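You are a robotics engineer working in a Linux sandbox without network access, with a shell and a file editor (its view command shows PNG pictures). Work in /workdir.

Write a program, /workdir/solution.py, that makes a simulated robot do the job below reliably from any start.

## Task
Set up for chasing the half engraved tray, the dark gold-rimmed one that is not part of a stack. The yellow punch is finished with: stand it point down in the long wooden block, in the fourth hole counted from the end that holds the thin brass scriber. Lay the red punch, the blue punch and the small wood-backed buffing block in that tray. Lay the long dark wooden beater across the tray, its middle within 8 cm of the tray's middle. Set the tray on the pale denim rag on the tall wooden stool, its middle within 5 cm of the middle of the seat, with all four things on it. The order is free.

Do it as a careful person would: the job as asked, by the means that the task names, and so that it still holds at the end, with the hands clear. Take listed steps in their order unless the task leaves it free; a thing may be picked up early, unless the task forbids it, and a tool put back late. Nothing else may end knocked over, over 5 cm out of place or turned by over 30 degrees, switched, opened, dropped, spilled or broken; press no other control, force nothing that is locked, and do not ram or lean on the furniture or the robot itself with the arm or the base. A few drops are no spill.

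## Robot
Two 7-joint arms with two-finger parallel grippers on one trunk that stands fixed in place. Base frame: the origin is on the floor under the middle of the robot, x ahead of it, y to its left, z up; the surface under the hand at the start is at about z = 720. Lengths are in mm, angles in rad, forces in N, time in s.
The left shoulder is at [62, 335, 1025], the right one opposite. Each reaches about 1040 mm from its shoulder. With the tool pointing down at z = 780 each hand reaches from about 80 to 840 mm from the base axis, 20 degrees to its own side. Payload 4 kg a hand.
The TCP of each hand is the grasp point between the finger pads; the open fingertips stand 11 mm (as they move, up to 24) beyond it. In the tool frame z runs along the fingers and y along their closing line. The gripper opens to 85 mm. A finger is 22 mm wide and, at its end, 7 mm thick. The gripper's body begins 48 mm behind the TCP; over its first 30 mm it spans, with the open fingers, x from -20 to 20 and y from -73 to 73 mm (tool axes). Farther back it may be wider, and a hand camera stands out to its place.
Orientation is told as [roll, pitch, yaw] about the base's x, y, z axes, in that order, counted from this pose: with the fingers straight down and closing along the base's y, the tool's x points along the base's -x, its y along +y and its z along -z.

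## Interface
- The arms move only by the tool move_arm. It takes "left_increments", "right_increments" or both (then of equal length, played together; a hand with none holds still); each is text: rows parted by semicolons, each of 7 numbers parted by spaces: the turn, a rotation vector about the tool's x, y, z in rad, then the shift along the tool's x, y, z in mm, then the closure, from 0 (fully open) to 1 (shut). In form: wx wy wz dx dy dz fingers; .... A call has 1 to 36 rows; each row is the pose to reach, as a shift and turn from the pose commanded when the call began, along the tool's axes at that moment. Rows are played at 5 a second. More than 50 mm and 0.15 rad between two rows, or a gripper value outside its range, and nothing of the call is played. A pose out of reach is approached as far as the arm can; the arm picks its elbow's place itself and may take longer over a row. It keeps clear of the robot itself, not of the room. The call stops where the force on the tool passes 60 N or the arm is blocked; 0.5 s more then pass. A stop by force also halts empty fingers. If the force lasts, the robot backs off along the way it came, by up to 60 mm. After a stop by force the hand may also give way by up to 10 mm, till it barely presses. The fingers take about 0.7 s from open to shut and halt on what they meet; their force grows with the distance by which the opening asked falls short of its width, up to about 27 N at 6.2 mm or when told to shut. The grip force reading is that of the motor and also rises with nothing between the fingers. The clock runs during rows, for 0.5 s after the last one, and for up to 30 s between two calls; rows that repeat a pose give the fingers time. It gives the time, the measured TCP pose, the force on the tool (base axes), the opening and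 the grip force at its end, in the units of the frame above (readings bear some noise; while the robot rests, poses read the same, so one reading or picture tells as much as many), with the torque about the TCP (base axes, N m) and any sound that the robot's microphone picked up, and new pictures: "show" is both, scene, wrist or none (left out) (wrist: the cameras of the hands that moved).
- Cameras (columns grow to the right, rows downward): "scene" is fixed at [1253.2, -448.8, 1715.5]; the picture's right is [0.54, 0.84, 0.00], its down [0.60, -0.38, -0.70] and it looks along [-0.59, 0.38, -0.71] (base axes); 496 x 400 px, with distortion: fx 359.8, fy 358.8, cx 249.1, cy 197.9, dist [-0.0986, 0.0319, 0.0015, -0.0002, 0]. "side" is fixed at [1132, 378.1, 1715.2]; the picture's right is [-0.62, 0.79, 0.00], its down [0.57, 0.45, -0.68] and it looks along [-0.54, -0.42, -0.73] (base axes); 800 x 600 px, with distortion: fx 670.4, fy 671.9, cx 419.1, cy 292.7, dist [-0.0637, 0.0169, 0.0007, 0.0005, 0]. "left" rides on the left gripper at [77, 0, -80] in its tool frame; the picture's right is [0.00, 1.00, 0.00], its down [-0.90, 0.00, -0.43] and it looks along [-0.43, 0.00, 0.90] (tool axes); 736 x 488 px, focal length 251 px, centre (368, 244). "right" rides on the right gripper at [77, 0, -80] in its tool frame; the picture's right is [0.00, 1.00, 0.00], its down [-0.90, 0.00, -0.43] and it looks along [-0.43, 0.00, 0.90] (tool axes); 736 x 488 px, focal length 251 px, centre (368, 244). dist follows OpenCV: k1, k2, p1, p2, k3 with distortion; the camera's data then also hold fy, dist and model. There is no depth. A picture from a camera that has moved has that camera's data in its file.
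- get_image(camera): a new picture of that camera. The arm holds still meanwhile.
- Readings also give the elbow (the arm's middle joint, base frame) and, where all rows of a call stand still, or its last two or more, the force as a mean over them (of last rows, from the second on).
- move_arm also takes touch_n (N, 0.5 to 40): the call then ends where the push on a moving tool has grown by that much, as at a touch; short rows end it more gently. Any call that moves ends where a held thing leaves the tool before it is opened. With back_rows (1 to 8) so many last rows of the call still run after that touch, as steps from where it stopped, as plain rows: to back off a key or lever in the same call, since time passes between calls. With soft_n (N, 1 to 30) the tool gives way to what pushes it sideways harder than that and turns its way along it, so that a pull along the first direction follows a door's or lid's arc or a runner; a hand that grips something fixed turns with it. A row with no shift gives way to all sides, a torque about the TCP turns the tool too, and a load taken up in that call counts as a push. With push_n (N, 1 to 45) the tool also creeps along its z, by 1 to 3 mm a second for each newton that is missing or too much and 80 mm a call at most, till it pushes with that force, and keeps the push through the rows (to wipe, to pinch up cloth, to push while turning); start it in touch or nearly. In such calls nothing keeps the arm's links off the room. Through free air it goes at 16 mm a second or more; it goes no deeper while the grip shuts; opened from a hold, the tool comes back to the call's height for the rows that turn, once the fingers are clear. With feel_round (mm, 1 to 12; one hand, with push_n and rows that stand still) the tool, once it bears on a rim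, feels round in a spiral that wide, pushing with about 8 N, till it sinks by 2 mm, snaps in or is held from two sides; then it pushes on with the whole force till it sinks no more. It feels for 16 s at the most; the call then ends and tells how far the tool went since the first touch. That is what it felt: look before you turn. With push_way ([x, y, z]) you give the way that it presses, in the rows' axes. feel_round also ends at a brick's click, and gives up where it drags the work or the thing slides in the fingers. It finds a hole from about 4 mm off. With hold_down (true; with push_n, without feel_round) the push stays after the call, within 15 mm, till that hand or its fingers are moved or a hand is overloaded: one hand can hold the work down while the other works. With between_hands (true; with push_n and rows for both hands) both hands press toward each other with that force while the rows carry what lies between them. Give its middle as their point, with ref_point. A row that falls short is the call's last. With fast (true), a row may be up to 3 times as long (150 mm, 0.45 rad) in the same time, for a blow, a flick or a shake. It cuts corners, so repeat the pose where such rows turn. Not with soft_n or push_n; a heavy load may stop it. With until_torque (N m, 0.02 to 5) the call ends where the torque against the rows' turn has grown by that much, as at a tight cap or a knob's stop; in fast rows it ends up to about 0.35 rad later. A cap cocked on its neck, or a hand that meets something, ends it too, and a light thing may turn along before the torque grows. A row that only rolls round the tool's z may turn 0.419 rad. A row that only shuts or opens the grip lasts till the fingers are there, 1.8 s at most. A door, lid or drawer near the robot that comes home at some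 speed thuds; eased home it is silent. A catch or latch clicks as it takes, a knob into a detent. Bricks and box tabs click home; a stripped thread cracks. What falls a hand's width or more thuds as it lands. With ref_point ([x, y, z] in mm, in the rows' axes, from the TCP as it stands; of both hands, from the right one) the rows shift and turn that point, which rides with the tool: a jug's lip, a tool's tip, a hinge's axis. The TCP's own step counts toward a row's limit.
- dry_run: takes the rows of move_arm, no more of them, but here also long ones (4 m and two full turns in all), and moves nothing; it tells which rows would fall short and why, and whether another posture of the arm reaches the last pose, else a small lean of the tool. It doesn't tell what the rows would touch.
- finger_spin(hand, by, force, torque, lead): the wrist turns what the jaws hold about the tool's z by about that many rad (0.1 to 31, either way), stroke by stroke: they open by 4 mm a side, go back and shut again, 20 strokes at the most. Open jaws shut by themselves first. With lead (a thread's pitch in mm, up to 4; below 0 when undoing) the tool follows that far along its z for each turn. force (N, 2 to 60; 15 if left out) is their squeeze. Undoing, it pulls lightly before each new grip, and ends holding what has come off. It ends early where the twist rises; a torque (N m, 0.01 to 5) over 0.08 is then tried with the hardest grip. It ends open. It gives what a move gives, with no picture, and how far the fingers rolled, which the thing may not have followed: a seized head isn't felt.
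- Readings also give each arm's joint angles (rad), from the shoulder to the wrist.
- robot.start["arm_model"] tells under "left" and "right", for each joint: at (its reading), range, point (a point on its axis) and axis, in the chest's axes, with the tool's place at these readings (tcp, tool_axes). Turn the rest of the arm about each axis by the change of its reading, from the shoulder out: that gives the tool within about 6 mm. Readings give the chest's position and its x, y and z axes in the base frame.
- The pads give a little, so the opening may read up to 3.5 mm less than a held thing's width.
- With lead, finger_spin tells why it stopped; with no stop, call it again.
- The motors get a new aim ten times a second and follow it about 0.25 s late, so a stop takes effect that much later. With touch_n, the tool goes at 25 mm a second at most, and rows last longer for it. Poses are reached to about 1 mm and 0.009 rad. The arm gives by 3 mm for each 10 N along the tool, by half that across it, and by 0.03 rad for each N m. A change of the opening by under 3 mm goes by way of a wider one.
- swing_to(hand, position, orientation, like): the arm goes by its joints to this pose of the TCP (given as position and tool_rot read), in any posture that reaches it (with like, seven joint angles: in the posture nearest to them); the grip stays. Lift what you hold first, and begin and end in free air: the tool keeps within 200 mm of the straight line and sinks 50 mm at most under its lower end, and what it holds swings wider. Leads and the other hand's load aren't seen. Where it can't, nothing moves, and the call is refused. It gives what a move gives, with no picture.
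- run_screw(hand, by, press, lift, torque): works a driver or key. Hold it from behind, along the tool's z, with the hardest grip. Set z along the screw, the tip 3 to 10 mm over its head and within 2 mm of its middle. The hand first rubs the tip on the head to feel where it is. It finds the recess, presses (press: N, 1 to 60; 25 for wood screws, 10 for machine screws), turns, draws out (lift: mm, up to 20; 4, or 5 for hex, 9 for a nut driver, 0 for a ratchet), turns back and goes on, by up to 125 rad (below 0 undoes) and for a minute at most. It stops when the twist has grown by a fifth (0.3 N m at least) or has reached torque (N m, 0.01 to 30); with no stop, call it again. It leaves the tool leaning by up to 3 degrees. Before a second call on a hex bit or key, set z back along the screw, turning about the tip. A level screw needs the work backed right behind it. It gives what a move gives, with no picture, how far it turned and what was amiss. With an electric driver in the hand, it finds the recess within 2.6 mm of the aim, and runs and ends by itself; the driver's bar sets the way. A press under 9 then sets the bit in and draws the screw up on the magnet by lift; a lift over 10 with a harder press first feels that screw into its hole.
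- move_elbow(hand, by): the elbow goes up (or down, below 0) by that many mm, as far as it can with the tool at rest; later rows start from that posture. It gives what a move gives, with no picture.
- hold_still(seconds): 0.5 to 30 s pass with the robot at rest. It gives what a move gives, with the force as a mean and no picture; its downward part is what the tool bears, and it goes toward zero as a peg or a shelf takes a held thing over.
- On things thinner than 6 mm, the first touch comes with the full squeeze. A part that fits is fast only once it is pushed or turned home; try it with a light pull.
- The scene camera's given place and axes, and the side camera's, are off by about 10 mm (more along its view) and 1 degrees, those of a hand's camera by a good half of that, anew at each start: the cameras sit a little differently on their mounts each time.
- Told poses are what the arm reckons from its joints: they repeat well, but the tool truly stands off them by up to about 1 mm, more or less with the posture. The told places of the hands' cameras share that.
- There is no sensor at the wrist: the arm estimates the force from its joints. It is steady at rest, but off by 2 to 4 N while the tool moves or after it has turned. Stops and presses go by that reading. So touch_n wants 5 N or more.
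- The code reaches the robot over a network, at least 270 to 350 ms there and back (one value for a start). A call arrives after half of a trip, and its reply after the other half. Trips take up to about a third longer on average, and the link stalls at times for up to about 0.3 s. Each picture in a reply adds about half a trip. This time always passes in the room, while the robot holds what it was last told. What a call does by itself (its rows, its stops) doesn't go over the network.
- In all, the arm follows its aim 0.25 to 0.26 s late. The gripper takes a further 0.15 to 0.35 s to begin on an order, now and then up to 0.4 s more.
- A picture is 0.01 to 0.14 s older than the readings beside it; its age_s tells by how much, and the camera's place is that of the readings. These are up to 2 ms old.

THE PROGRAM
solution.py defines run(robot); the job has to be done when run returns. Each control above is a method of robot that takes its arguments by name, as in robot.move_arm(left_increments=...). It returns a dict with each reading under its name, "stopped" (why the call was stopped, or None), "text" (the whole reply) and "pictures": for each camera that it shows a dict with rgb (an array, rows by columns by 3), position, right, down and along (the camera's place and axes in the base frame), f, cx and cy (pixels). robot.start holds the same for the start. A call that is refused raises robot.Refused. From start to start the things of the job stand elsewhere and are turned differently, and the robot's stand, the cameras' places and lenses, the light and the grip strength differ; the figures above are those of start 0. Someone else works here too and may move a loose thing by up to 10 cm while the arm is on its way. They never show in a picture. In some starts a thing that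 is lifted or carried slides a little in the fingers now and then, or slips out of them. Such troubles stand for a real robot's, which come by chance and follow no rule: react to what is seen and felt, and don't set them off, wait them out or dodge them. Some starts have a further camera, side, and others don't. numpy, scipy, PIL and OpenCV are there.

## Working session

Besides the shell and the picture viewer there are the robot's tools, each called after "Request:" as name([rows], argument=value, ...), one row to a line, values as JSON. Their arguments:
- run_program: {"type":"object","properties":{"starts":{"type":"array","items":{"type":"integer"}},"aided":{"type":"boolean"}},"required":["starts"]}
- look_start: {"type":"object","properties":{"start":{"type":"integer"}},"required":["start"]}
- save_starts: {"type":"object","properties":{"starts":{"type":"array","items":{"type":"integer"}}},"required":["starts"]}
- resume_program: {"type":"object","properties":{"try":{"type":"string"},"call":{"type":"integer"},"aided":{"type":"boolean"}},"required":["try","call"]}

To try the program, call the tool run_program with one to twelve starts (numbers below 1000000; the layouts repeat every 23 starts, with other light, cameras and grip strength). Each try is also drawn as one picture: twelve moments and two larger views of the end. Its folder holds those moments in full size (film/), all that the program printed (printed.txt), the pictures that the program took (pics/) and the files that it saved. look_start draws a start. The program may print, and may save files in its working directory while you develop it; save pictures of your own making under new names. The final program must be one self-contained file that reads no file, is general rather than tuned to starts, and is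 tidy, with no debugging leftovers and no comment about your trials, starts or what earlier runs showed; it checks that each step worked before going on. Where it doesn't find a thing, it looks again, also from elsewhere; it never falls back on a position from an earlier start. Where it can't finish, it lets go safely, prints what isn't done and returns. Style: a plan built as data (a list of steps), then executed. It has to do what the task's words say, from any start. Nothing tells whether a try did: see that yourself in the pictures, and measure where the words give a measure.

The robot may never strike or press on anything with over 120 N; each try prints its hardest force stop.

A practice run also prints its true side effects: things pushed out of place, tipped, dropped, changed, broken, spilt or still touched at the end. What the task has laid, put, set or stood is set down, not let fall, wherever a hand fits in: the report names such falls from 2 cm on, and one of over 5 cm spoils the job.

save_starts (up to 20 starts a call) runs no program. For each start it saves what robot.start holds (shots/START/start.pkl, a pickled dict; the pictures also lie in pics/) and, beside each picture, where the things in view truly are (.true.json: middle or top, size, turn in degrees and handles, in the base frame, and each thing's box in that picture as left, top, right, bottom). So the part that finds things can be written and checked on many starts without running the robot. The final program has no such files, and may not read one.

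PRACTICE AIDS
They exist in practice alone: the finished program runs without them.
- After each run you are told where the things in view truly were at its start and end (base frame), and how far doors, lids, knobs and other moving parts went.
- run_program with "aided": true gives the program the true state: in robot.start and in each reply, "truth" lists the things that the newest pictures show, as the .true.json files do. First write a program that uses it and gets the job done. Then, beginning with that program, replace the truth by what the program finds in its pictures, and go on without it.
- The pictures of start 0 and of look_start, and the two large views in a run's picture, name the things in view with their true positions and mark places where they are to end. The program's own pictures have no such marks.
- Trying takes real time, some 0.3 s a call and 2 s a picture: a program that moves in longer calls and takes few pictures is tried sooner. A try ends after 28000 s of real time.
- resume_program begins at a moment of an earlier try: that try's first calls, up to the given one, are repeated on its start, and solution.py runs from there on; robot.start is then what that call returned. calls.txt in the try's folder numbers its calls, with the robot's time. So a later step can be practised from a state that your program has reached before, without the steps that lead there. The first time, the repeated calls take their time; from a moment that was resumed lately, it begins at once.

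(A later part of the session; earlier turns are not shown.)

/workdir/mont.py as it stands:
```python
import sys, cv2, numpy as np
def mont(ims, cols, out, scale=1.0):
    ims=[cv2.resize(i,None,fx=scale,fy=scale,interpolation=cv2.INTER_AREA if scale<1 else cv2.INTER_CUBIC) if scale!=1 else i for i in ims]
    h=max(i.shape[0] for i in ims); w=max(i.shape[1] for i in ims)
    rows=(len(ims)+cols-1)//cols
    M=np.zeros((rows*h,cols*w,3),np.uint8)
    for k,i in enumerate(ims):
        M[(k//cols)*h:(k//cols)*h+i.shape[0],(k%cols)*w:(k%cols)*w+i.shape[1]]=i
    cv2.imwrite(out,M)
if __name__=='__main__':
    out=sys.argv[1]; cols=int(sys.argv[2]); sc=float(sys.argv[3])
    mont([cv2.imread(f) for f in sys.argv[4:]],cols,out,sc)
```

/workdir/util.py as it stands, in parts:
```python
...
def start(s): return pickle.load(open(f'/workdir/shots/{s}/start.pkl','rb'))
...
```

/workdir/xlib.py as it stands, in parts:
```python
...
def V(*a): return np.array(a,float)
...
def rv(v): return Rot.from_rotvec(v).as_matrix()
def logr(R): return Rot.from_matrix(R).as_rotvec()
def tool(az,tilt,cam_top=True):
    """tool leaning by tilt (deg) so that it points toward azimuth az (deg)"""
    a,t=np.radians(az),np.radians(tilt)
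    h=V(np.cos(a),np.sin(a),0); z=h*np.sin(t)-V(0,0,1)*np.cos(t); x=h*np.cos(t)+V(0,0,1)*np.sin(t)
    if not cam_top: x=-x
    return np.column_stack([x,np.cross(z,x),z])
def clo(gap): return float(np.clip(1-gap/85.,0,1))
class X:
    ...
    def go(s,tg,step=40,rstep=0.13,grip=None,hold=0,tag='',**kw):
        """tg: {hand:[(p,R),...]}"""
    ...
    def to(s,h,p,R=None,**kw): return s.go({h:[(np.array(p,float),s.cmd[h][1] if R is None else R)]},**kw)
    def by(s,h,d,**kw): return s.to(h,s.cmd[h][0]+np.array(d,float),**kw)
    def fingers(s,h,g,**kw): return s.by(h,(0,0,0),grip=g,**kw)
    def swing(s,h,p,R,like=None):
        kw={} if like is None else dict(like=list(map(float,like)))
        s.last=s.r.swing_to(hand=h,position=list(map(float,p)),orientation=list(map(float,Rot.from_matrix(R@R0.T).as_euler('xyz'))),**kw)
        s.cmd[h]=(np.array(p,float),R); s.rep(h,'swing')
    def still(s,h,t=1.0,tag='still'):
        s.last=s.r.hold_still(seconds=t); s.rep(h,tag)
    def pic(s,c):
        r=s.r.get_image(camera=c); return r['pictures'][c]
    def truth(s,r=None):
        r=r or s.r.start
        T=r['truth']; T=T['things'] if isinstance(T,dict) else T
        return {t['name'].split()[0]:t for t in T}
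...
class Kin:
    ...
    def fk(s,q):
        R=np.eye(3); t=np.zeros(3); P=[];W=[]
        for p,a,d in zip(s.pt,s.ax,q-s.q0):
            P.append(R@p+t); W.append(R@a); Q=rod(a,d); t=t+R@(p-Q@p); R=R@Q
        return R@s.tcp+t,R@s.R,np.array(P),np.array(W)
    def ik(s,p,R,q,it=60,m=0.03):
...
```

View /workdir/v/a.png

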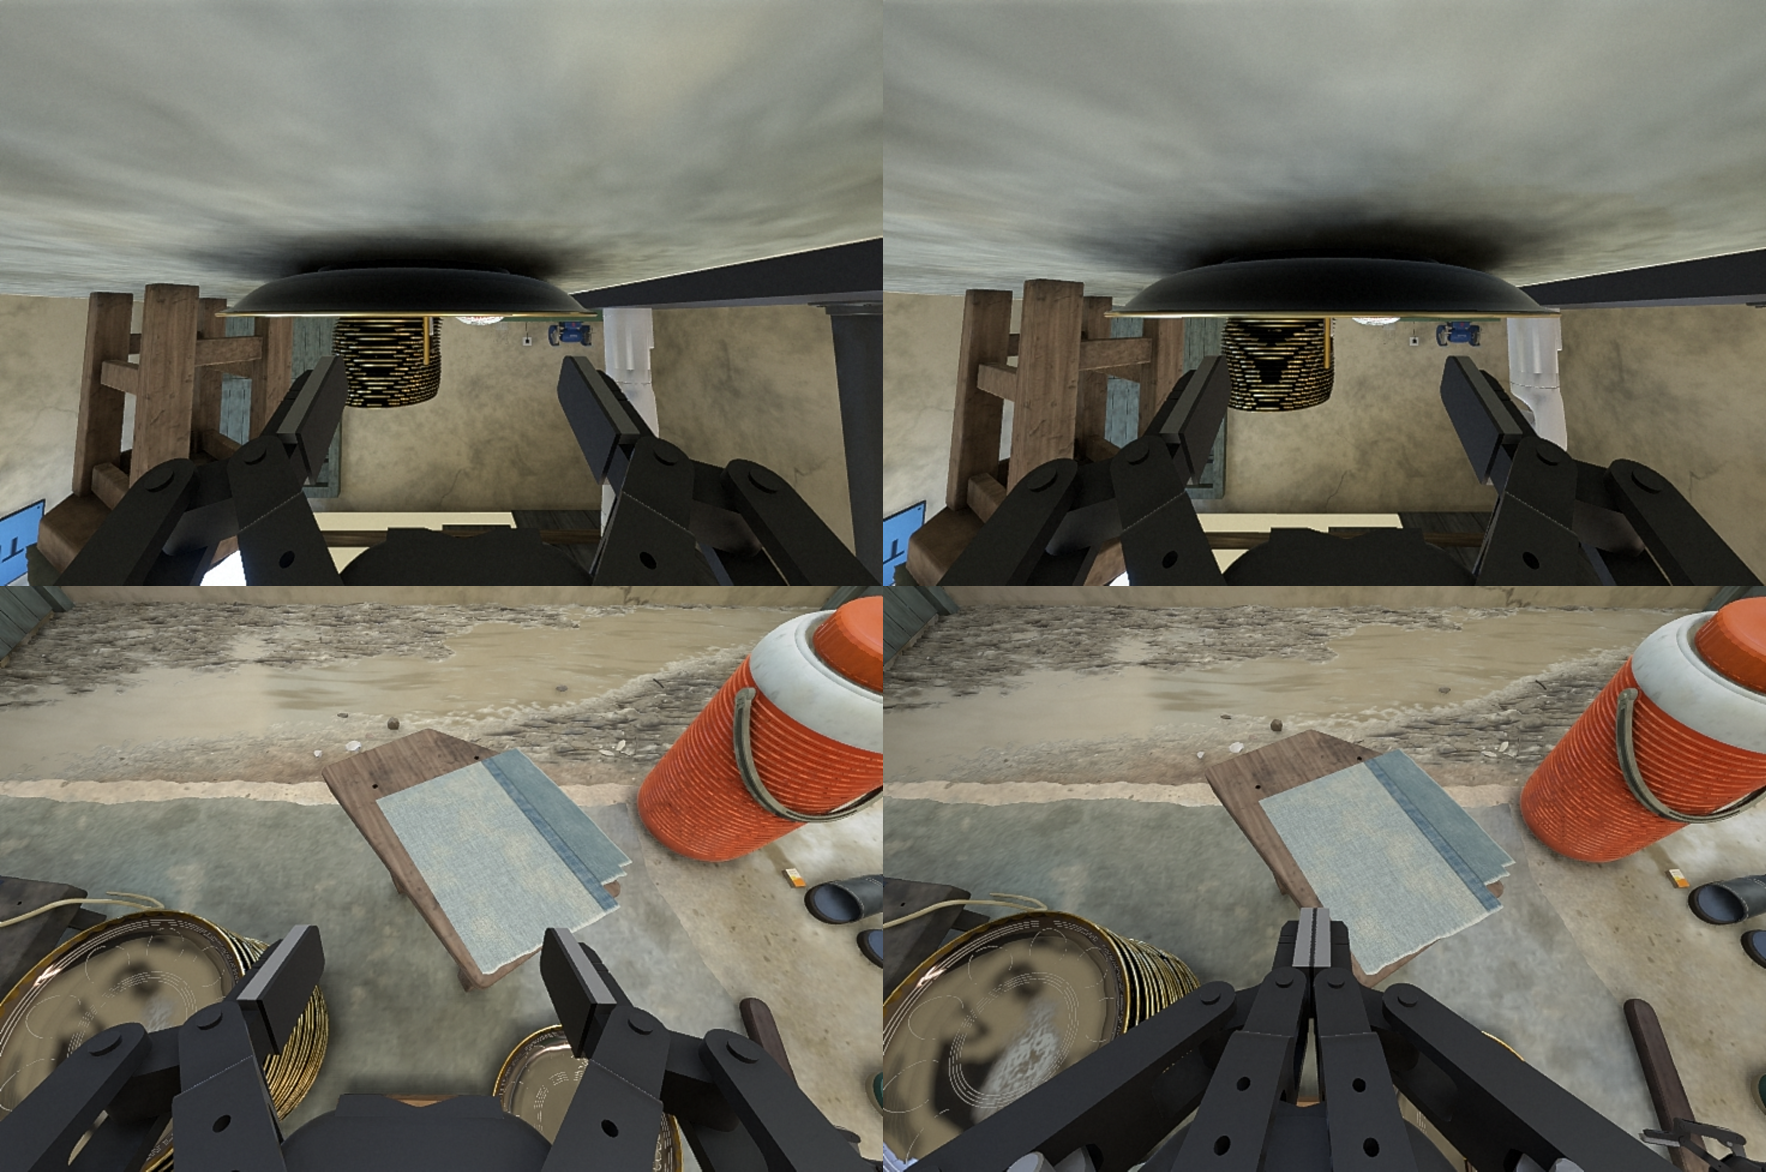

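View /workdir/v/b.png

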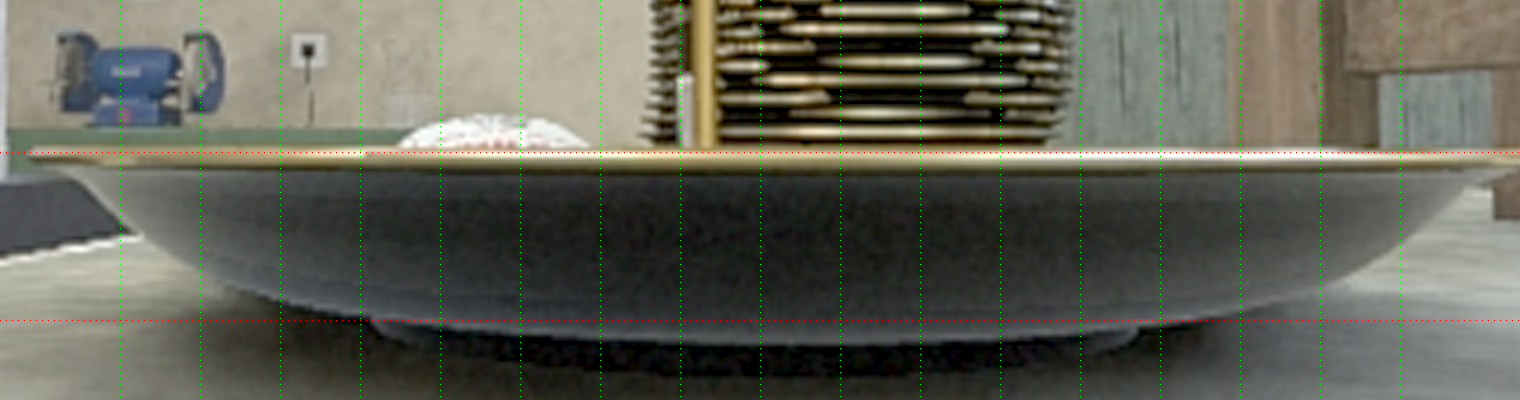

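```bash
cd /workdir; cat >> xlib.py <<'E'
def best_q(K,p,R,pref=V(0.2,0.7,0,1.7,0,0.8,0)):
    out=[]
    for q5 in (-1.2,0,1.2):
      for q7 in (-2,0,2):
        s=pref.copy(); s[4]=q5; s[6]=q7
        q,e=K.ik(p,R,s,m=0.1)
        if e<2e-3: out.append((np.sum(((q-pref)*V(.5,.5,1.5,0,.6,.3,.3))**2)+(3 if q[5]<-0.2 else 0),q))
    return min(out,key=lambda a:a[0])[1] if out else None
def rim(C,az,elev,r,z,cam,skew=0):
    """tool pinching the wall at azimuth az; r,z: place of the TCP; cam=+1: camera counter-clockwise"""
    a,e=np.radians(az),np.radians(elev); o=V(np.cos(a),np.sin(a),0); t=V(-o[1],o[0],0)
    zt=-o*np.cos(e)-V(0,0,1)*np.sin(e); xt=cam*t; R=np.column_stack([xt,np.cross(zt,xt),zt])
    n=V(0,0,1)*np.cos(e)-o*np.sin(e)
    return V(C[0],C[1],z)+r*o, rv(n*np.radians(skew))@R
E
cat > e3.py <<'E'
def run(robot):
    x=X(robot); T=x.truth(); K=Kin(robot.start,'left'); KR=Kin(robot.start,'right')
    C=V(*T['half']['centre'])
    p,R=rim(C,120,37,154,754.5,1)
    pre=p-R[:,2]*60
    q=best_q(K,pre+V(0,0,120),R); print(q)
    x.swing('right',V(560,-420,950),tool(90,45,True),like=V(-0.5,0.9,0,1.7,-0.8,1.1,-2.6)) if False else None
    x.to('right',V(380,-350,1234),tool(-20,0,False))
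    x.swing('left',pre+V(0,0,120),R,like=q)
    x.to('left',pre,grip=clo(22),show='wrist')
    x.to('left',p,step=6,show='wrist'); x.still('left')
    x.fingers('left',1.0,hold=2); x.still('left')
    for dz in (10,15,25,30):
        x.by('left',(0,0,dz),step=5,show='both' if dz>20 else None); x.still('left')
        if 'truth' in x.last: print([ (t['name'],t.get('centre'),t.get('tilt')) for t in (x.last['truth']['things'] if isinstance(x.last['truth'],dict) else x.last['truth']) if 'tray' in t['name']])
    x.pic('side')
    x.still('left',5)
    r=robot.get_image(camera='side'); print(r['truth'])
    x.by('left',(0,0,-80),step=5); x.still('left')
    x.fingers('left',clo(22)); x.to('left',pre)
E
cat xlib.py e3.py > solution.py
```

```text
(no output)
```

Request:
run_program(starts=[0], aided=true)

```text
start 0: the program ran to its end; ended at 51 s after 22 calls; force stops 0; side effects: none; picture: runs/005_start0/film.png
truly, at the start (base frame, mm): yellow dot punch middle [502.0, -100.0, 737.0], turned -90.0 degrees; third hole from the left in the punch block top [530.0, 220.0, 728.0], turned -90.0 degrees; red scale punch middle [342.0, 120.0, 726.0], turned 0.0 degrees; half engraved tray middle [530.0, -100.0, 741.0], turned -90.0 degrees; blue ring punch middle [530.0, 260.0, 776.0], turned -90.0 degrees; felt buffing block middle [299.0, 220.0, 737.0], turned 85.0 degrees; wooden beater middle [564.0, -487.0, 735.0], turned 177.0 degrees; seat of the work stool top [945.0, 132.0, 1076.0], turned -90.0 degrees
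truly, at the end (base frame, mm): yellow dot punch middle [504.0, -99.0, 737.0], turned -89.0 degrees; third hole from the left in the punch block top [530.0, 220.0, 728.0], turned -90.0 degrees; red scale punch middle [342.0, 120.0, 726.0], turned 0.0 degrees; half engraved tray middle [532.0, -99.0, 741.0], turned -89.0 degrees; blue ring punch middle [530.0, 260.0, 776.0], turned -90.0 degrees; felt buffing block middle [299.0, 220.0, 737.0], turned 85.0 degrees; wooden beater middle [564.0, -487.0, 735.0], turned 177.0 degrees; seat of the work stool top [945.0, 132.0, 1076.0], turned -90.0 degrees; brass scriber middle [530.0, 111.0, 786.0], turned -90.0 degrees; white line punch middle [527.0, 140.0, 776.0], turned -90.0 degrees; punch block middle [530.0, 200.0, 741.0], turned -90.0 degrees; knotted plastic bag middle [384.0, 495.0, 740.0]
0, 826.0]}, {'name': 'third hole from the left in the punch block', 'top': [530.0, 220.0, 728.0], 'size': [17.0, 17.0], 'yaw': -90.0}, {'name': 'red scale punch', 'centre': [342.0, 120.0, 726.0], 'size': [13.0, 13.0, 96.0], 'yaw': 0.0, 'tilt': 90, 'foot_top_z': [719.0, 733.0]}, {'name': 'half engraved tray', 'centre': [533.0, -98.0, 821.0], 'size': [322.0, 322.0, 42.0], 'yaw': -89.0, 'tilt': 1, 'foot_top_z': [795.0, 848.0]}, {'name': 'blue ring punch', 'centre': [530.0, 260.0, 776.0], 'size': [13.0, 13.0, 96.0], 'yaw': -90.0, 'tilt': 0, 'foot_top_z': [728.0, 823.0]}, {'name': 'felt buffing block', 'centre': [299.0, 220.0, 737.0], 'size': [70.0, 45.0, 34.0], 'yaw': 85.0, 'tilt': 0, 'foot_top_z': [720.0, 754.0]}, {'name': 'wooden beater', 'centre': [564.0, -487.0, 735.0], 'size': [358.0, 47.0, 30.0], 'yaw': 177.0, 'tilt': 0, 'foot_top_z': [720.0, 750.0]}, {'name': 'seat of the work stool', 'top': [945.0, 132.0, 1076.0], 'size':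 [220.0, 220.0], 'yaw': -90.0}, {'name': 'brass scriber', 'centre': [530.0, 111.0, 786.0], 'size': [10.0, 9.0, 121.0], 'yaw': -90.0, 'tilt': 18, 'foot_top_z': [727.0, 845.0]}, {'name': 'white line punch', 'centre': [527.0, 140.0, 776.0], 'size': [13.0, 13.0, 96.0], 'yaw': -90.0, 'tilt': 4, 'foot_top_z': [728.0, 824.0]}, {'name': 'punch block', 'centre': [530.0, 200.0, 741.0], 'size': [260.0, 72.0, 42.0], 'yaw': -90.0, 'tilt': 0, 'foot_top_z': [720.0, 762.0]}, {'name': 'knotted plastic bag', 'centre': [384.0, 495.0, 740.0], 'corners': [[490.0, 380.0, 731.0], [398.0, 636.0, 726.0], [302.0, 610.0, 721.0], [356.0, 341.0, 731.0]], 'top_z': 784.0}]
           t=46.2 l p=[452.9  33.5 754.6] dp=[-0.1   0.13  0.1 ] dr=[ 1.52 -2.59 -3.6 ] F=[-0.1, 0.0, -6.3] T=[0.3, -0.3, -0.07] gap=2.9 gf=22.5 q=[-0.04  1.09 -0.43  2.36  0.46 -0.9   2.16] el=[432.2, 348.9, 1220.8] stop=None
still      t=48.0 l p=[452.9  33.6 754.5] dp=[-0.1   0.23  0.  ] dr=[ 1.52 -2.59 -3.6 ] F=[0.7, -0.1, -5.9] T=[0.32, -0.2, -0.12] gap=2.9 gf=22.6 q=[-0.04  1.09 -0.43  2.36  0.46 -0.9   2.16] el=[432.0, 349.1, 1220.1] stop=None
           t=49.4 l p=[452.9  33.6 754.6] dp=[-0.1   0.23  0.1 ] dr=[ 1.52 -2.59 -3.6 ] F=[-1.5, 0.7, -4.4] T=[-0.39, -0.79, 0.04] gap=22.1 gf=0.0 q=[-0.05  1.1  -0.45  2.36  0.45 -0.89  2.19] el=[433.0, 356.0, 1218.1] stop=None
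           t=50.6 l p=[429.9  75.3 791.2] dp=[0.86 0.43 0.59] dr=[ 4.75 -4.19 -1.59] F=[-0.6, 0.1, -3.4] T=[-0.42, -0.41, 0.06] gap=22.1 gf=0.1 q=[-0.17  0.99 -0.45  2.48  0.54 -0.88  2.17] el=[405.1, 395.9, 1256.0] stop=None
```

```bash
cd /workdir; R=$(ls -d runs/* | tail -1); cut -c1-200 $R/printed.txt | head -18; ls $R/pics/*.png | tail -n +5
```

```text
None
           t=2.2 r p=[ 379.5 -350.8 1233.6] dp=[-0.5 -0.8 -0.4] dr=[ 4.35 -2.65 -1.93] F=[-1.5, 0.4, 2.1] T=[-0.02, -0.15, -0.07] gap=85.1 gf=0.0 q=[ 0.19  0.04  0.28  1.21 -0.02  1.89  2.88] el=[80.1
swing      t=10.1 l p=[429.2  74.9 910.5] dp=[ 0.16  0.03 -0.11] dr=[ 4.49  0.28 -1.59] F=[-1.7, 0.1, -4.1] T=[-0.46, -0.53, 0.23] gap=85.1 gf=0.1 q=[-0.42  0.6  -0.79  2.46  0.62 -0.47  1.83] el=[270
           t=11.6 l p=[429.1  75.4 790.1] dp=[ 0.06  0.53 -0.51] dr=[ 0.02  0.01 -3.6 ] F=[-1.2, -0.9, -3.4] T=[-0.37, -0.6, 0.21] gap=22.4 gf=0.0 q=[-0.17  1.   -0.44  2.48  0.54 -0.88  2.17] el=[405
           t=14.8 l p=[452.7  33.2 754.1] dp=[-0.3  -0.17 -0.4 ] dr=[ 1.76  1.01 -3.6 ] F=[-1.9, 0.6, -3.6] T=[-0.33, -0.56, 0.15] gap=22.4 gf=0.1 q=[-0.05  1.1  -0.45  2.35  0.45 -0.89  2.18] el=[433
still      t=16.8 l p=[452.9  33.3 754.6] dp=[-0.1  -0.07  0.1 ] dr=[ 1.76  1.01 -3.6 ] F=[-0.9, -0.1, -3.4] T=[-0.29, -0.36, 0.15] gap=22.4 gf=0.0 q=[-0.05  1.1  -0.45  2.36  0.45 -0.89  2.18] el=[43
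           t=18.8 l p=[452.7  33.  754.5] dp=[-0.3  -0.37  0.  ] dr=[12.3  -3.33 -8.56] F=[-0.5, -0.7, -4.2] T=[-0.04, -0.44, -0.27] gap=2.9 gf=22.7 q=[-0.04  1.09 -0.45  2.35  0.45 -0.88  2.18] el=[4
still      t=20.6 l p=[452.7  33.  754.5] dp=[-0.3  -0.37  0.  ] dr=[12.3  -3.33 -8.56] F=[-0.5, -0.6, -3.6] T=[-0.06, -0.49, -0.31] gap=2.9 gf=22.9 q=[-0.04  1.09 -0.45  2.35  0.45 -0.88  2.18] el=[4
           t=21.9 l p=[453.1  33.7 764. ] dp=[ 0.1   0.33 -0.5 ] dr=[ 7.69  6.74 -1.61] F=[-1.0, -0.5, -7.6] T=[0.25, -0.27, 0.27] gap=2.9 gf=22.5 q=[-0.05  1.06 -0.46  2.36  0.44 -0.86  2.16] el=[425
still      t=23.7 l p=[452.7  33.7 764.3] dp=[-0.3   0.33 -0.2 ] dr=[ 2.75 -0.72 -0.6 ] F=[-1.0, 0.0, -9.5] T=[0.11, -0.22, 0.21] gap=3.2 gf=23.3 q=[-0.05  1.07 -0.46  2.37  0.44 -0.87  2.16] el=[426.
[('half engraved tray', [532.0, -98.0, 752.0], 1)]
           t=25.1 l p=[452.6  33.7 779. ] dp=[-0.4   0.33 -0.5 ] dr=[ 2.75 -0.72 -0.6 ] F=[-1.6, -0.4, -8.1] T=[0.26, -0.52, 0.18] gap=3.2 gf=22.9 q=[-0.06  1.02 -0.47  2.38  0.44 -0.84  2.14] el=[415
still      t=26.9 l p=[452.5  33.6 778.7] dp=[-0.5   0.23 -0.8 ] dr=[ 2.75 -0.72 -0.6 ] F=[-1.3, 0.3, -9.1] T=[0.21, -0.4, 0.2] gap=3.2 gf=23.1 q=[-0.06  1.02 -0.47  2.38  0.44 -0.84  2.14] el=[415.9,
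[('half engraved tray', [532.0, -98.0, 766.0], 1)]
           t=28.7 l p=[452.4  33.7 804.3] dp=[-0.6   0.33 -0.2 ] dr=[ 2.75 -0.72 -0.6 ] F=[-1.4, 0.6, -8.4] T=[0.16, -0.37, 0.09] gap=3.2 gf=21.8 q=[-0.07  0.94 -0.5   2.39  0.44 -0.79  2.1 ] el=[395.
still      t=30.9 l p=[452.3  33.7 803.9] dp=[-0.7   0.33 -0.6 ] dr=[ 2.75 -0.72 -0.6 ] F=[-1.3, 0.5, -7.7] T=[0.24, -0.31, 0.1] gap=3.2 gf=22.7 q=[-0.07  0.94 -0.5   2.39  0.44 -0.79  2.1 ] el=[395.9
[('half engraved tray', [532.0, -98.0, 791.0], 1)]
           t=33.1 l p=[453.4  34.1 834.7] dp=[0.4  0.73 0.2 ] dr=[ 3.62 -0.22 -1.6 ] F=[-1.1, 1.0, -8.5] T=[0.42, -0.27, 0.02] gap=3.2 gf=22.4 q=[-0.1   0.83 -0.54  2.39  0.45 -0.7   2.02] el=[367.0, 
runs/005_start0/pics/004_left.png
runs/005_start0/pics/005_left.png
runs/005_start0/pics/016_left.png
runs/005_start0/pics/016_scene.png
runs/005_start0/pics/018_left.png
runs/005_start0/pics/018_scene.png
runs/005_start0/pics/020_side.png
runs/005_start0/pics/023_side.png
```

```bash
cd /workdir; P=runs/005_start0/pics; python3 mont.py v/a.png 2 1.0 $P/005_left.png $P/018_left.png $P/023_side.png runs/005_start0/film/08*.png; cat runs/005_start0/calls.txt | cut -c1-150 | head -12
```

```text
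1 2.2 s move_arm
2 10.1 s swing_to
3 11.6 s move_arm
4 14.8 s move_arm
5 16.8 s hold_still
6 18.8 s move_arm
7 20.6 s hold_still
8 21.9 s move_arm
9 23.7 s hold_still
10 25.1 s move_arm
11 26.9 s hold_still
12 28.7 s move_arm
```

View /workdir/v/a.png

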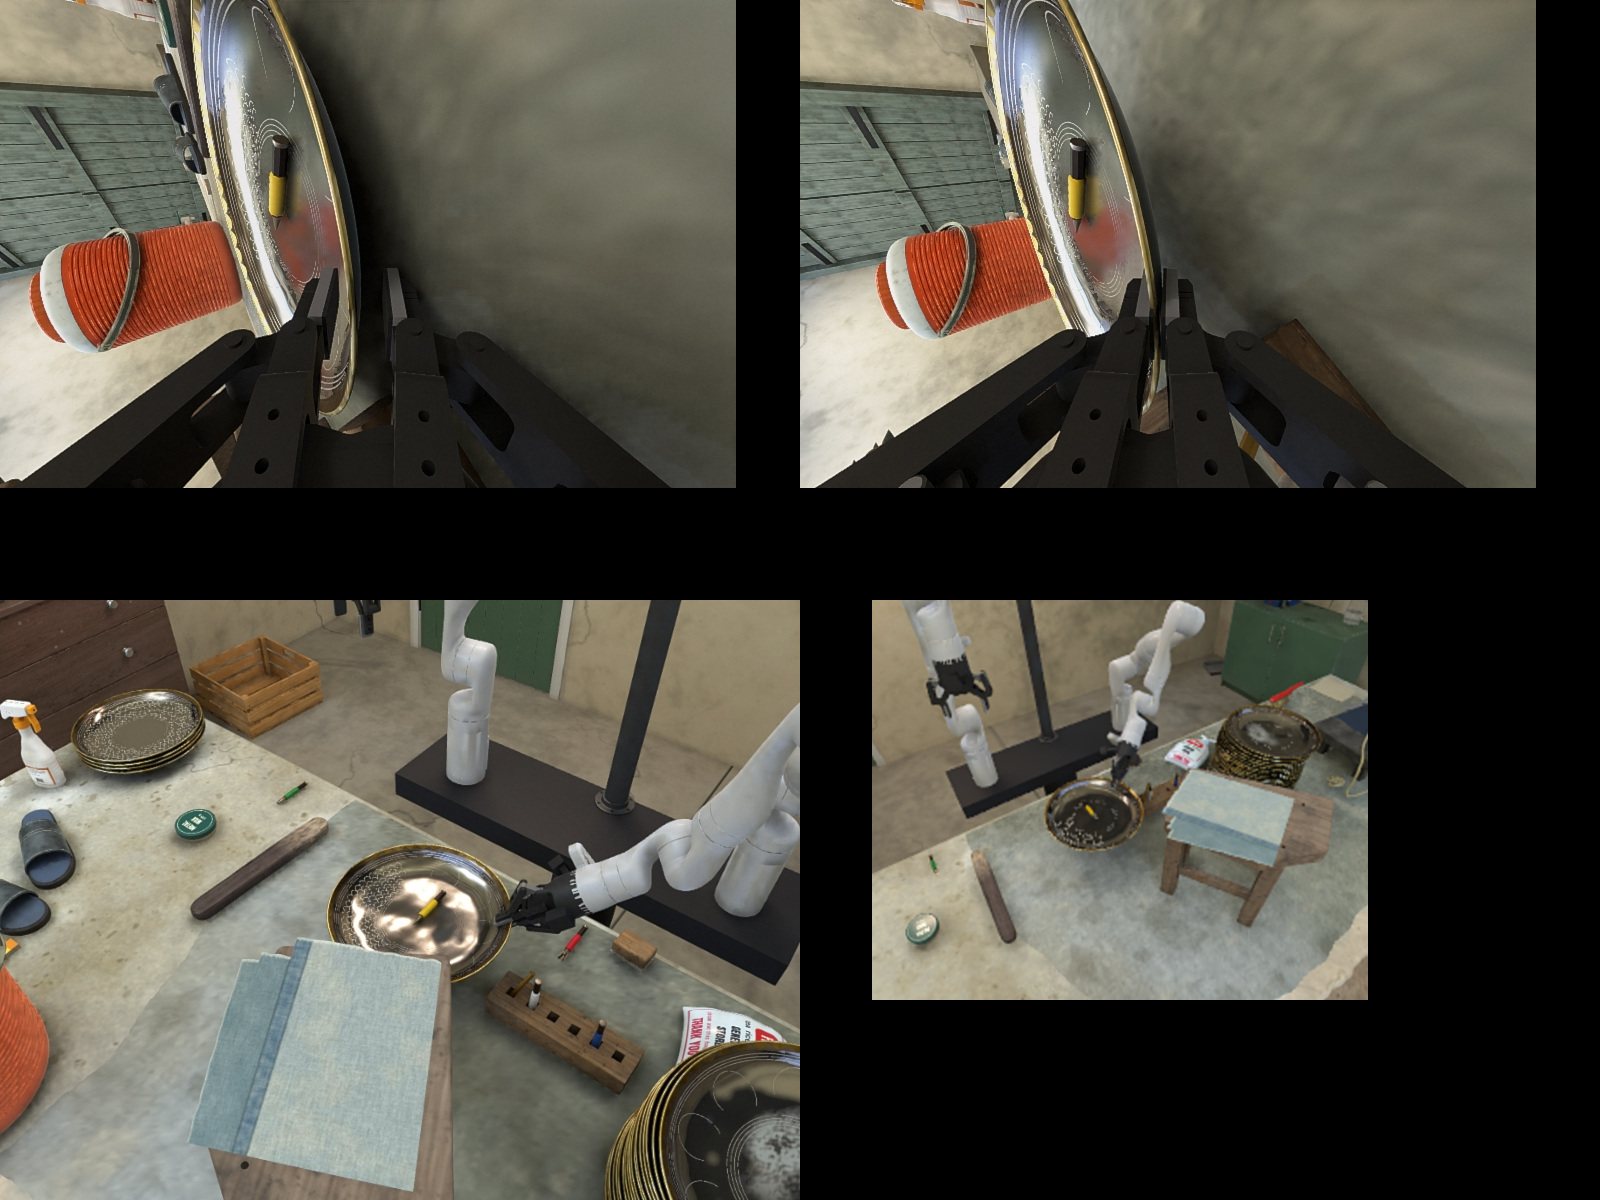

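```bash
cd /workdir; python3 - <<'E'
from xlib import *; from util import *
st=start(0); K={h:Kin(st,h) for h in ('left','right')}
def follow(k,q,p,R,n=20):
    p0,Ra,_,_=k.fk(q); w=logr(Ra.T@R)
    for j in range(1,n+1): q,e=k.ik(p0+(p-p0)*j/n,Ra@rv(w*j/n),q,m=0.0)
    return q
k=K['left']
q=follow(k,k.q0,V(490,200,900),tool(0,0,False)); print(q,'[0.24 0.49 -0.07 1.72 0.04 0.94 2.82]')
q=follow(k,V(0.24,0.49,-0.07,1.72,0.04,0.94,2.82),V(480,240,850),tool(0,40,False)); print(q,'[ 0.73  0.5   0.47  2.53 -0.05 -0.5   2.81]')
q=follow(k,V(0.5,0.34,-0.05,1.27,0.02,1.53,0.25),V(530,-60,800),tool(-90,0)); print(q,'[ 0.59  0.96 -0.21  1.15  0.2   1.05  0.76]')
q=follow(k,V(0.99,0.79,-0.2,1.55,0.2,0.82,0.3),V(530,-70,800),tool(0,0)); print(q,'[ 0.78  0.96  0.17  1.13 -0.17  1.07 -0.59]')
q=follow(k,V(0.79,0.81,-0.25,1.51,0.25,0.85,0.44),V(600,170,1200),tool(0,20)); print(q,'[ 0.42  0.38  0.14  0.96  0.05  1.48 -0.3 ]')
k=K['right']
q=follow(k,k.q0,V(380,-350,1234),tool(-20,0,False)); print(q,'[ 0.19  0.04  0.28  1.21 -0.02  1.89  2.88]')
# tray grasp reach
for C in ((530,-100),(480,-100),(480,0),(530,0),(480,-50)):
  for az in (110,115,120,125,130):
    o=[]
    for sk in (-20,0,20):
      p,R=rim(C,az,37,154,754.5,1,sk)
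      d=[np.linalg.norm(p-R[:,2]*(310+b)+V(0,0,u)-V(62,335,1025)) for b,u in ((0,0),(45,0),(0,150))]
      o.append(np.round(d))
    print(C,az,*o)
E
```

```text
[ 0.25  0.49 -0.06  1.72  0.03  0.93  2.82] [0.24 0.49 -0.07 1.72 0.04 0.94 2.82]
[ 0.72  0.5   0.44  2.53 -0.08 -0.5   2.84] [ 0.73  0.5   0.47  2.53 -0.05 -0.5   2.81]
[ 0.6   0.96 -0.2   1.16  0.19  1.04  0.76] [ 0.59  0.96 -0.21  1.15  0.2   1.05  0.76]
[ 0.79  0.96  0.19  1.14 -0.18  1.06 -0.59] [ 0.78  0.96  0.17  1.13 -0.17  1.07 -0.59]
[ 0.44  0.38  0.16  0.95  0.04  1.48 -0.3 ] [ 0.42  0.38  0.14  0.96  0.05  1.48 -0.3 ]
[ 0.21  0.05  0.3   1.21 -0.01  1.89  2.88] [ 0.19  0.04  0.28  1.21 -0.02  1.89  2.88]
(530, -100) 110 [447. 444. 440.] [346. 324. 342.] [277. 236. 265.]
(530, -100) 115 [414. 406. 406.] [318. 291. 314.] [263. 220. 251.]
(530, -100) 120 [382. 370. 374.] [293. 262. 289.] [257. 213. 245.]
(530, -100) 125 [351. 334. 342.] [273. 237. 269.] [258. 216. 246.]
(530, -100) 130 [323. 301. 314.] [259. 219. 254.] [266. 229. 255.]
(480, -100) 110 [399. 395. 391.] [299. 275. 294.] [235. 193. 222.]
(480, -100) 115 [366. 357. 357.] [272. 243. 267.] [226. 181. 212.]
(480, -100) 120 [334. 321. 325.] [249. 215. 243.] [224. 181. 210.]
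(480, -100) 125 [304. 286. 294.] [231. 192. 225.] [230. 191. 217.]
(480, -100) 130 [277. 253. 266.] [221. 179. 215.] [244. 211. 232.]
(480, 0) 110 [402. 407. 395.] [296. 285. 291.] [209. 176. 194.]
(480, 0) 115 [368. 370. 360.] [264. 248. 259.] [187. 148. 170.]
(480, 0) 120 [335. 333. 326.] [233. 212. 227.] [172. 128. 153.]
(480, 0) 125 [302. 296. 291.] [206. 178. 199.] [165. 120. 146.]
(480, 0) 130 [270. 259. 258.] [183. 148. 175.] [168. 127. 149.]
(530, 0) 110 [450. 455. 444.] [344. 332. 340.] [255. 222. 243.]
(530, 0) 115 [416. 418. 409.] [311. 295. 307.] [231. 193. 218.]
(530, 0) 120 [382. 380. 374.] [280. 259. 276.] [213. 171. 198.]
(530, 0) 125 [349. 343. 340.] [252. 226. 247.] [202. 157. 186.]
(530, 0) 130 [317. 306. 307.] [228. 195. 222.] [199. 155. 183.]
(480, -50) 110 [397. 398. 390.] [293. 276. 288.] [217. 177. 202.]
(480, -50) 115 [364. 360. 355.] [263. 240. 258.] [201. 158. 186.]
(480, -50) 120 [331. 323. 321.] [236. 207. 230.] [193. 149. 177.]
(480, -50) 125 [299. 286. 288.] [213. 178. 207.] [194. 152. 178.]
(480, -50) 130 [269. 251. 257.] [196. 156. 189.] [204. 167. 188.]
```

```bash
cd /workdir; cat > e4.py <<'E'
def tt(r):
    T=r['truth']; T=T['things'] if isinstance(T,dict) else T
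    print('   TRUE',[(t['name'][:6],t.get('centre'),t.get('yaw'),t.get('tilt')) for t in T if t['name'].split()[0] in ('half','wooden','red','yellow','felt')])
def run(robot):
    x=X(robot); T=x.truth(); KR=Kin(robot.start,'right')
    C=V(*T['half']['centre']); S=V(*T['seat']['top']); B=V(*T['wooden']['centre']); by=(T['wooden']['yaw']+90)%180-90
    AZ=-100; o=V(np.cos(np.radians(AZ)),np.sin(np.radians(AZ)),0)
    x.go({'left':[(V(330,250,1100),tool(20,0,False))],'right':[(V(400,-400,1100),tool(-90,0,False))]})
    Rp=V(*T['red']['centre'])
    x.to('left',Rp+V(0,0,60),tool(0,0,False),grip=clo(40)); x.to('left',V(Rp[0],Rp[1],745.3),step=10); x.fingers('left',1.0)
    x.by('left',(0,0,130)); x.to('left',C+o*40+V(0,0,130)); x.to('left',V(*(C+o*40)[:2],757),step=20); x.fingers('left',clo(30)); x.by('left',(0,0,130))
    F=V(*T['felt']['centre']); fy=T['felt']['yaw']%180
    x.to('left',F+V(0,0,140),tool(fy,0,False),grip=0); x.to('left',V(F[0],F[1],747),step=20); x.fingers('left',1.0)
    x.by('left',(0,0,170)); x.to('left',C-o*45+V(0,0,170),tool(0,0,False)); x.to('left',V(*(C-o*45)[:2],759),step=20); x.fingers('left',clo(60)); x.by('left',(0,0,170))
    x.to('left',V(350,420,1200),tool(40,0,False))
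    x.to('right',B+V(0,0,120),tool(by,0,True)); x.to('right',V(B[0],B[1],745),step=20); x.still('right',0.6); x.fingers('right',1.0)
    x.by('right',(0,0,90),step=20); x.still('right',0.6)
    G=C+o*45
    x.to('right',V(G[0],G[1],835),tool(AZ+90,0,True),step=25); x.to('right',V(G[0],G[1],795),step=20); x.to('right',V(G[0],G[1],783),step=2,touch_n=6)
    x.fingers('right',clo(70)); x.by('right',(0,0,120),show='wrist'); tt(x.last)
    p,R=rim(C,AZ,37,152,753,-1); pre=p-R[:,2]*50
    x.to('right',pre+V(0,0,100),R); x.to('right',pre,grip=clo(22)); x.to('right',p,step=10); x.fingers('right',1.0,hold=1); x.still('right',0.6)
    x.by('right',(0,0,30),step=5,show='wrist'); x.still('right',0.6); tt(x.last)
    x.by('right',(0,0,360),step=20,show='wrist'); tt(x.last)
    a=np.degrees(np.arctan2(-335-S[1],62-S[0]))
    W=[]
    for k in range(1,9):
        pk,Rk=rim(C+(S-C)*k/8,AZ+(a-AZ)*k/8,37,152,753+390,-1); W.append((pk,Rk))
    x.go({'right':W},step=20,show='wrist'); tt(x.last); x.still('right',0.6)
    x.by('right',(0,0,-45),step=2,touch_n=7); x.still('right',0.6)
    x.fingers('right',clo(22)); x.by('right',-x.cmd['right'][1][:,2]*60,step=15,show='wrist'); tt(x.last)
E
cat xlib.py e4.py > solution.py
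```

```text
(no output)
```

Request:
run_program(starts=[1], aided=true)

```text
start 1: the program ran to its end; ended at 100 s after 43 calls; force stops 0; side effects: none; picture: runs/006_start1/film.png
truly, at the start (base frame, mm): yellow dot punch middle [502.0, 0.0, 737.0], turned -90.0 degrees; third hole from the left in the punch block top [530.0, 320.0, 728.0], turned -90.0 degrees; red scale punch middle [342.0, 220.0, 726.0], turned 0.0 degrees; half engraved tray middle [530.0, 0.0, 741.0], turned -90.0 degrees; blue ring punch middle [530.0, 360.0, 776.0], turned -90.0 degrees; felt buffing block middle [426.0, 317.0, 737.0], turned -124.0 degrees; wooden beater middle [728.0, -406.0, 735.0], turned -12.0 degrees; seat of the work stool top [945.0, 232.0, 1076.0], turned -90.0 degrees
truly, at the end (base frame, mm): yellow dot punch middle [927.0, 250.0, 1093.0], turned -139.0 degrees; third hole from the left in the punch block top [530.0, 320.0, 728.0], turned -90.0 degrees; red scale punch middle [344.0, 149.0, 726.0], turned 130.0 degrees; half engraved tray middle [945.0, 230.0, 1096.0], turned -138.0 degrees; blue ring punch middle [530.0, 360.0, 776.0], turned -90.0 degrees; felt buffing block middle [983.0, 255.0, 1103.0], turned 132.0 degrees; wooden beater middle [911.0, 206.0, 1131.0], turned -58.0 degrees; seat of the work stool top [945.0, 232.0, 1076.0], turned -90.0 degrees; denim rag middle [916.0, 161.0, 1074.0], its own corners [[744.0, 203.0, 1075.0], [883.0, 6.0, 1067.0], [1074.0, 136.0, 1074.0], [972.0, 340.0, 1075.0]], 100% lying open; work stool middle [932.0, 222.0, 897.0], turned -62.0 degrees; brass scriber middle [530.0, 211.0, 786.0], turned -90.0 degrees
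truly, parts that move: cooler handle turns from 0 (shut) to 126 (open) degrees: -0 at the start, -0 to -0 on the way, -0 at the end
0.0, 7)]
           t=91.0 r p=[ 818.2  150.4 1110.8] dp=[  1.1    0.53 -32.2 ] dr=[20.4  27.43  2.17] F=[1.3, 2.6, -3.9] T=[-1.01, -0.06, 0.25] gap=2.7 gf=33.6 q=[ 0.36  1.06 -0.99  0.52  1.04  0.87  1.27] el=[404.0, -211.1, 1235.9] stop=stopped in row 24 (right hand): the arm was blocked; the commanded pose is now the measured one
    >> ['stops so far: 1', 'stopped in row 24 (right hand): the arm was blocked; the commanded pose is now the measured one']
   TRUE [('yellow', [928.0, 252.0, 1096.0], -137.0, 88), ('red sc', [344.0, 149.0, 726.0], 130.0, 90), ('half e', [947.0, 231.0, 1099.0], -137.0, 2), ('felt b', [985.0, 256.0, 1106.0], 133.0, 2), ('wooden', [913.0, 206.0, 1133.0], -57.0, 5)]
still      t=92.5 r p=[ 818.7  150.5 1109.8] dp=[ 0.5  0.1 -1. ] dr=[-1.44 -3.31 -0.06] F=[-0.8, 4.0, -2.9] T=[-1.13, -0.1, 0.18] gap=2.7 gf=33.2 q=[ 0.36  1.06 -0.99  0.53  1.05  0.86  1.27] el=[404.0, -211.1, 1235.9] stop=None
           t=94.2 r p=[ 818.9  149.1 1108.1] dp=[ 0.7 -1.3 42.3] dr=[  9.52 -12.89   1.48] F=[-2.0, -0.5, -0.7] T=[-0.65, -0.02, -0.15] gap=2.7 gf=32.9 q=[ 0.33  1.05 -0.98  0.58  1.05  0.82  1.24] el=[404.1, -219.0, 1240.1] stop=stopped in row 5 (right hand): the force on the tool changed by as much as was asked; the commanded pose now lies on the row's line, as far along as the tool got
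    >> ['stops so far: 1', "stopped in row 5 (right hand): the force on the tool changed by as much as was asked; the commanded pose now lies on the row's line, as far along as the tool got"]
still      t=95.6 r p=[ 818.3  150.2 1108.5] dp=[-0.6  1.1  0.4] dr=[-9.08  4.84 -0.73] F=[-1.9, -0.8, -2.0] T=[-0.32, -0.12, 0.11] gap=2.7 gf=33.5 q=[ 0.35  1.05 -0.98  0.55  1.05  0.84  1.25] el=[403.9, -213.9, 1238.0] stop=None
           t=97.8 r p=[ 818.4  149.7 1108.3] dp=[-0.5  0.6  0.2] dr=[-8.54  4.   -0.76] F=[0.2, -1.3, 0.3] T=[0.1, 0.18, 0.11] gap=21.8 gf=0.0 q=[ 0.35  1.05 -0.98  0.56  1.05  0.84  1.25] el=[403.9, -215.1, 1238.9] stop=None
    >> ['stops so far: 1']
           t=99.7 r p=[ 780.6  124.  1144.1] dp=[1.39 2.02 0.1 ] dr=[-27.87   8.26  -8.48] F=[0.8, -2.2, -1.4] T=[0.17, 0.03, 0.15] gap=21.8 gf=0.0 q=[ 0.27  0.92 -0.97  0.75  1.03  0.85  1.16] el=[380.0, -250.0, 1286.0] stop=None
    >> ['stops so far: 1']
   TRUE [('yellow', [927.0, 250.0, 1093.0], -139.0, 90), ('red sc', [344.0, 149.0, 726.0], 130.0, 90), ('half e', [945.0, 230.0, 1096.0], -138.0, 0), ('felt b', [983.0, 255.0, 1103.0], 132.0, 0), ('wooden', [911.0, 206.0, 1131.0], -58.0, 5)]
```

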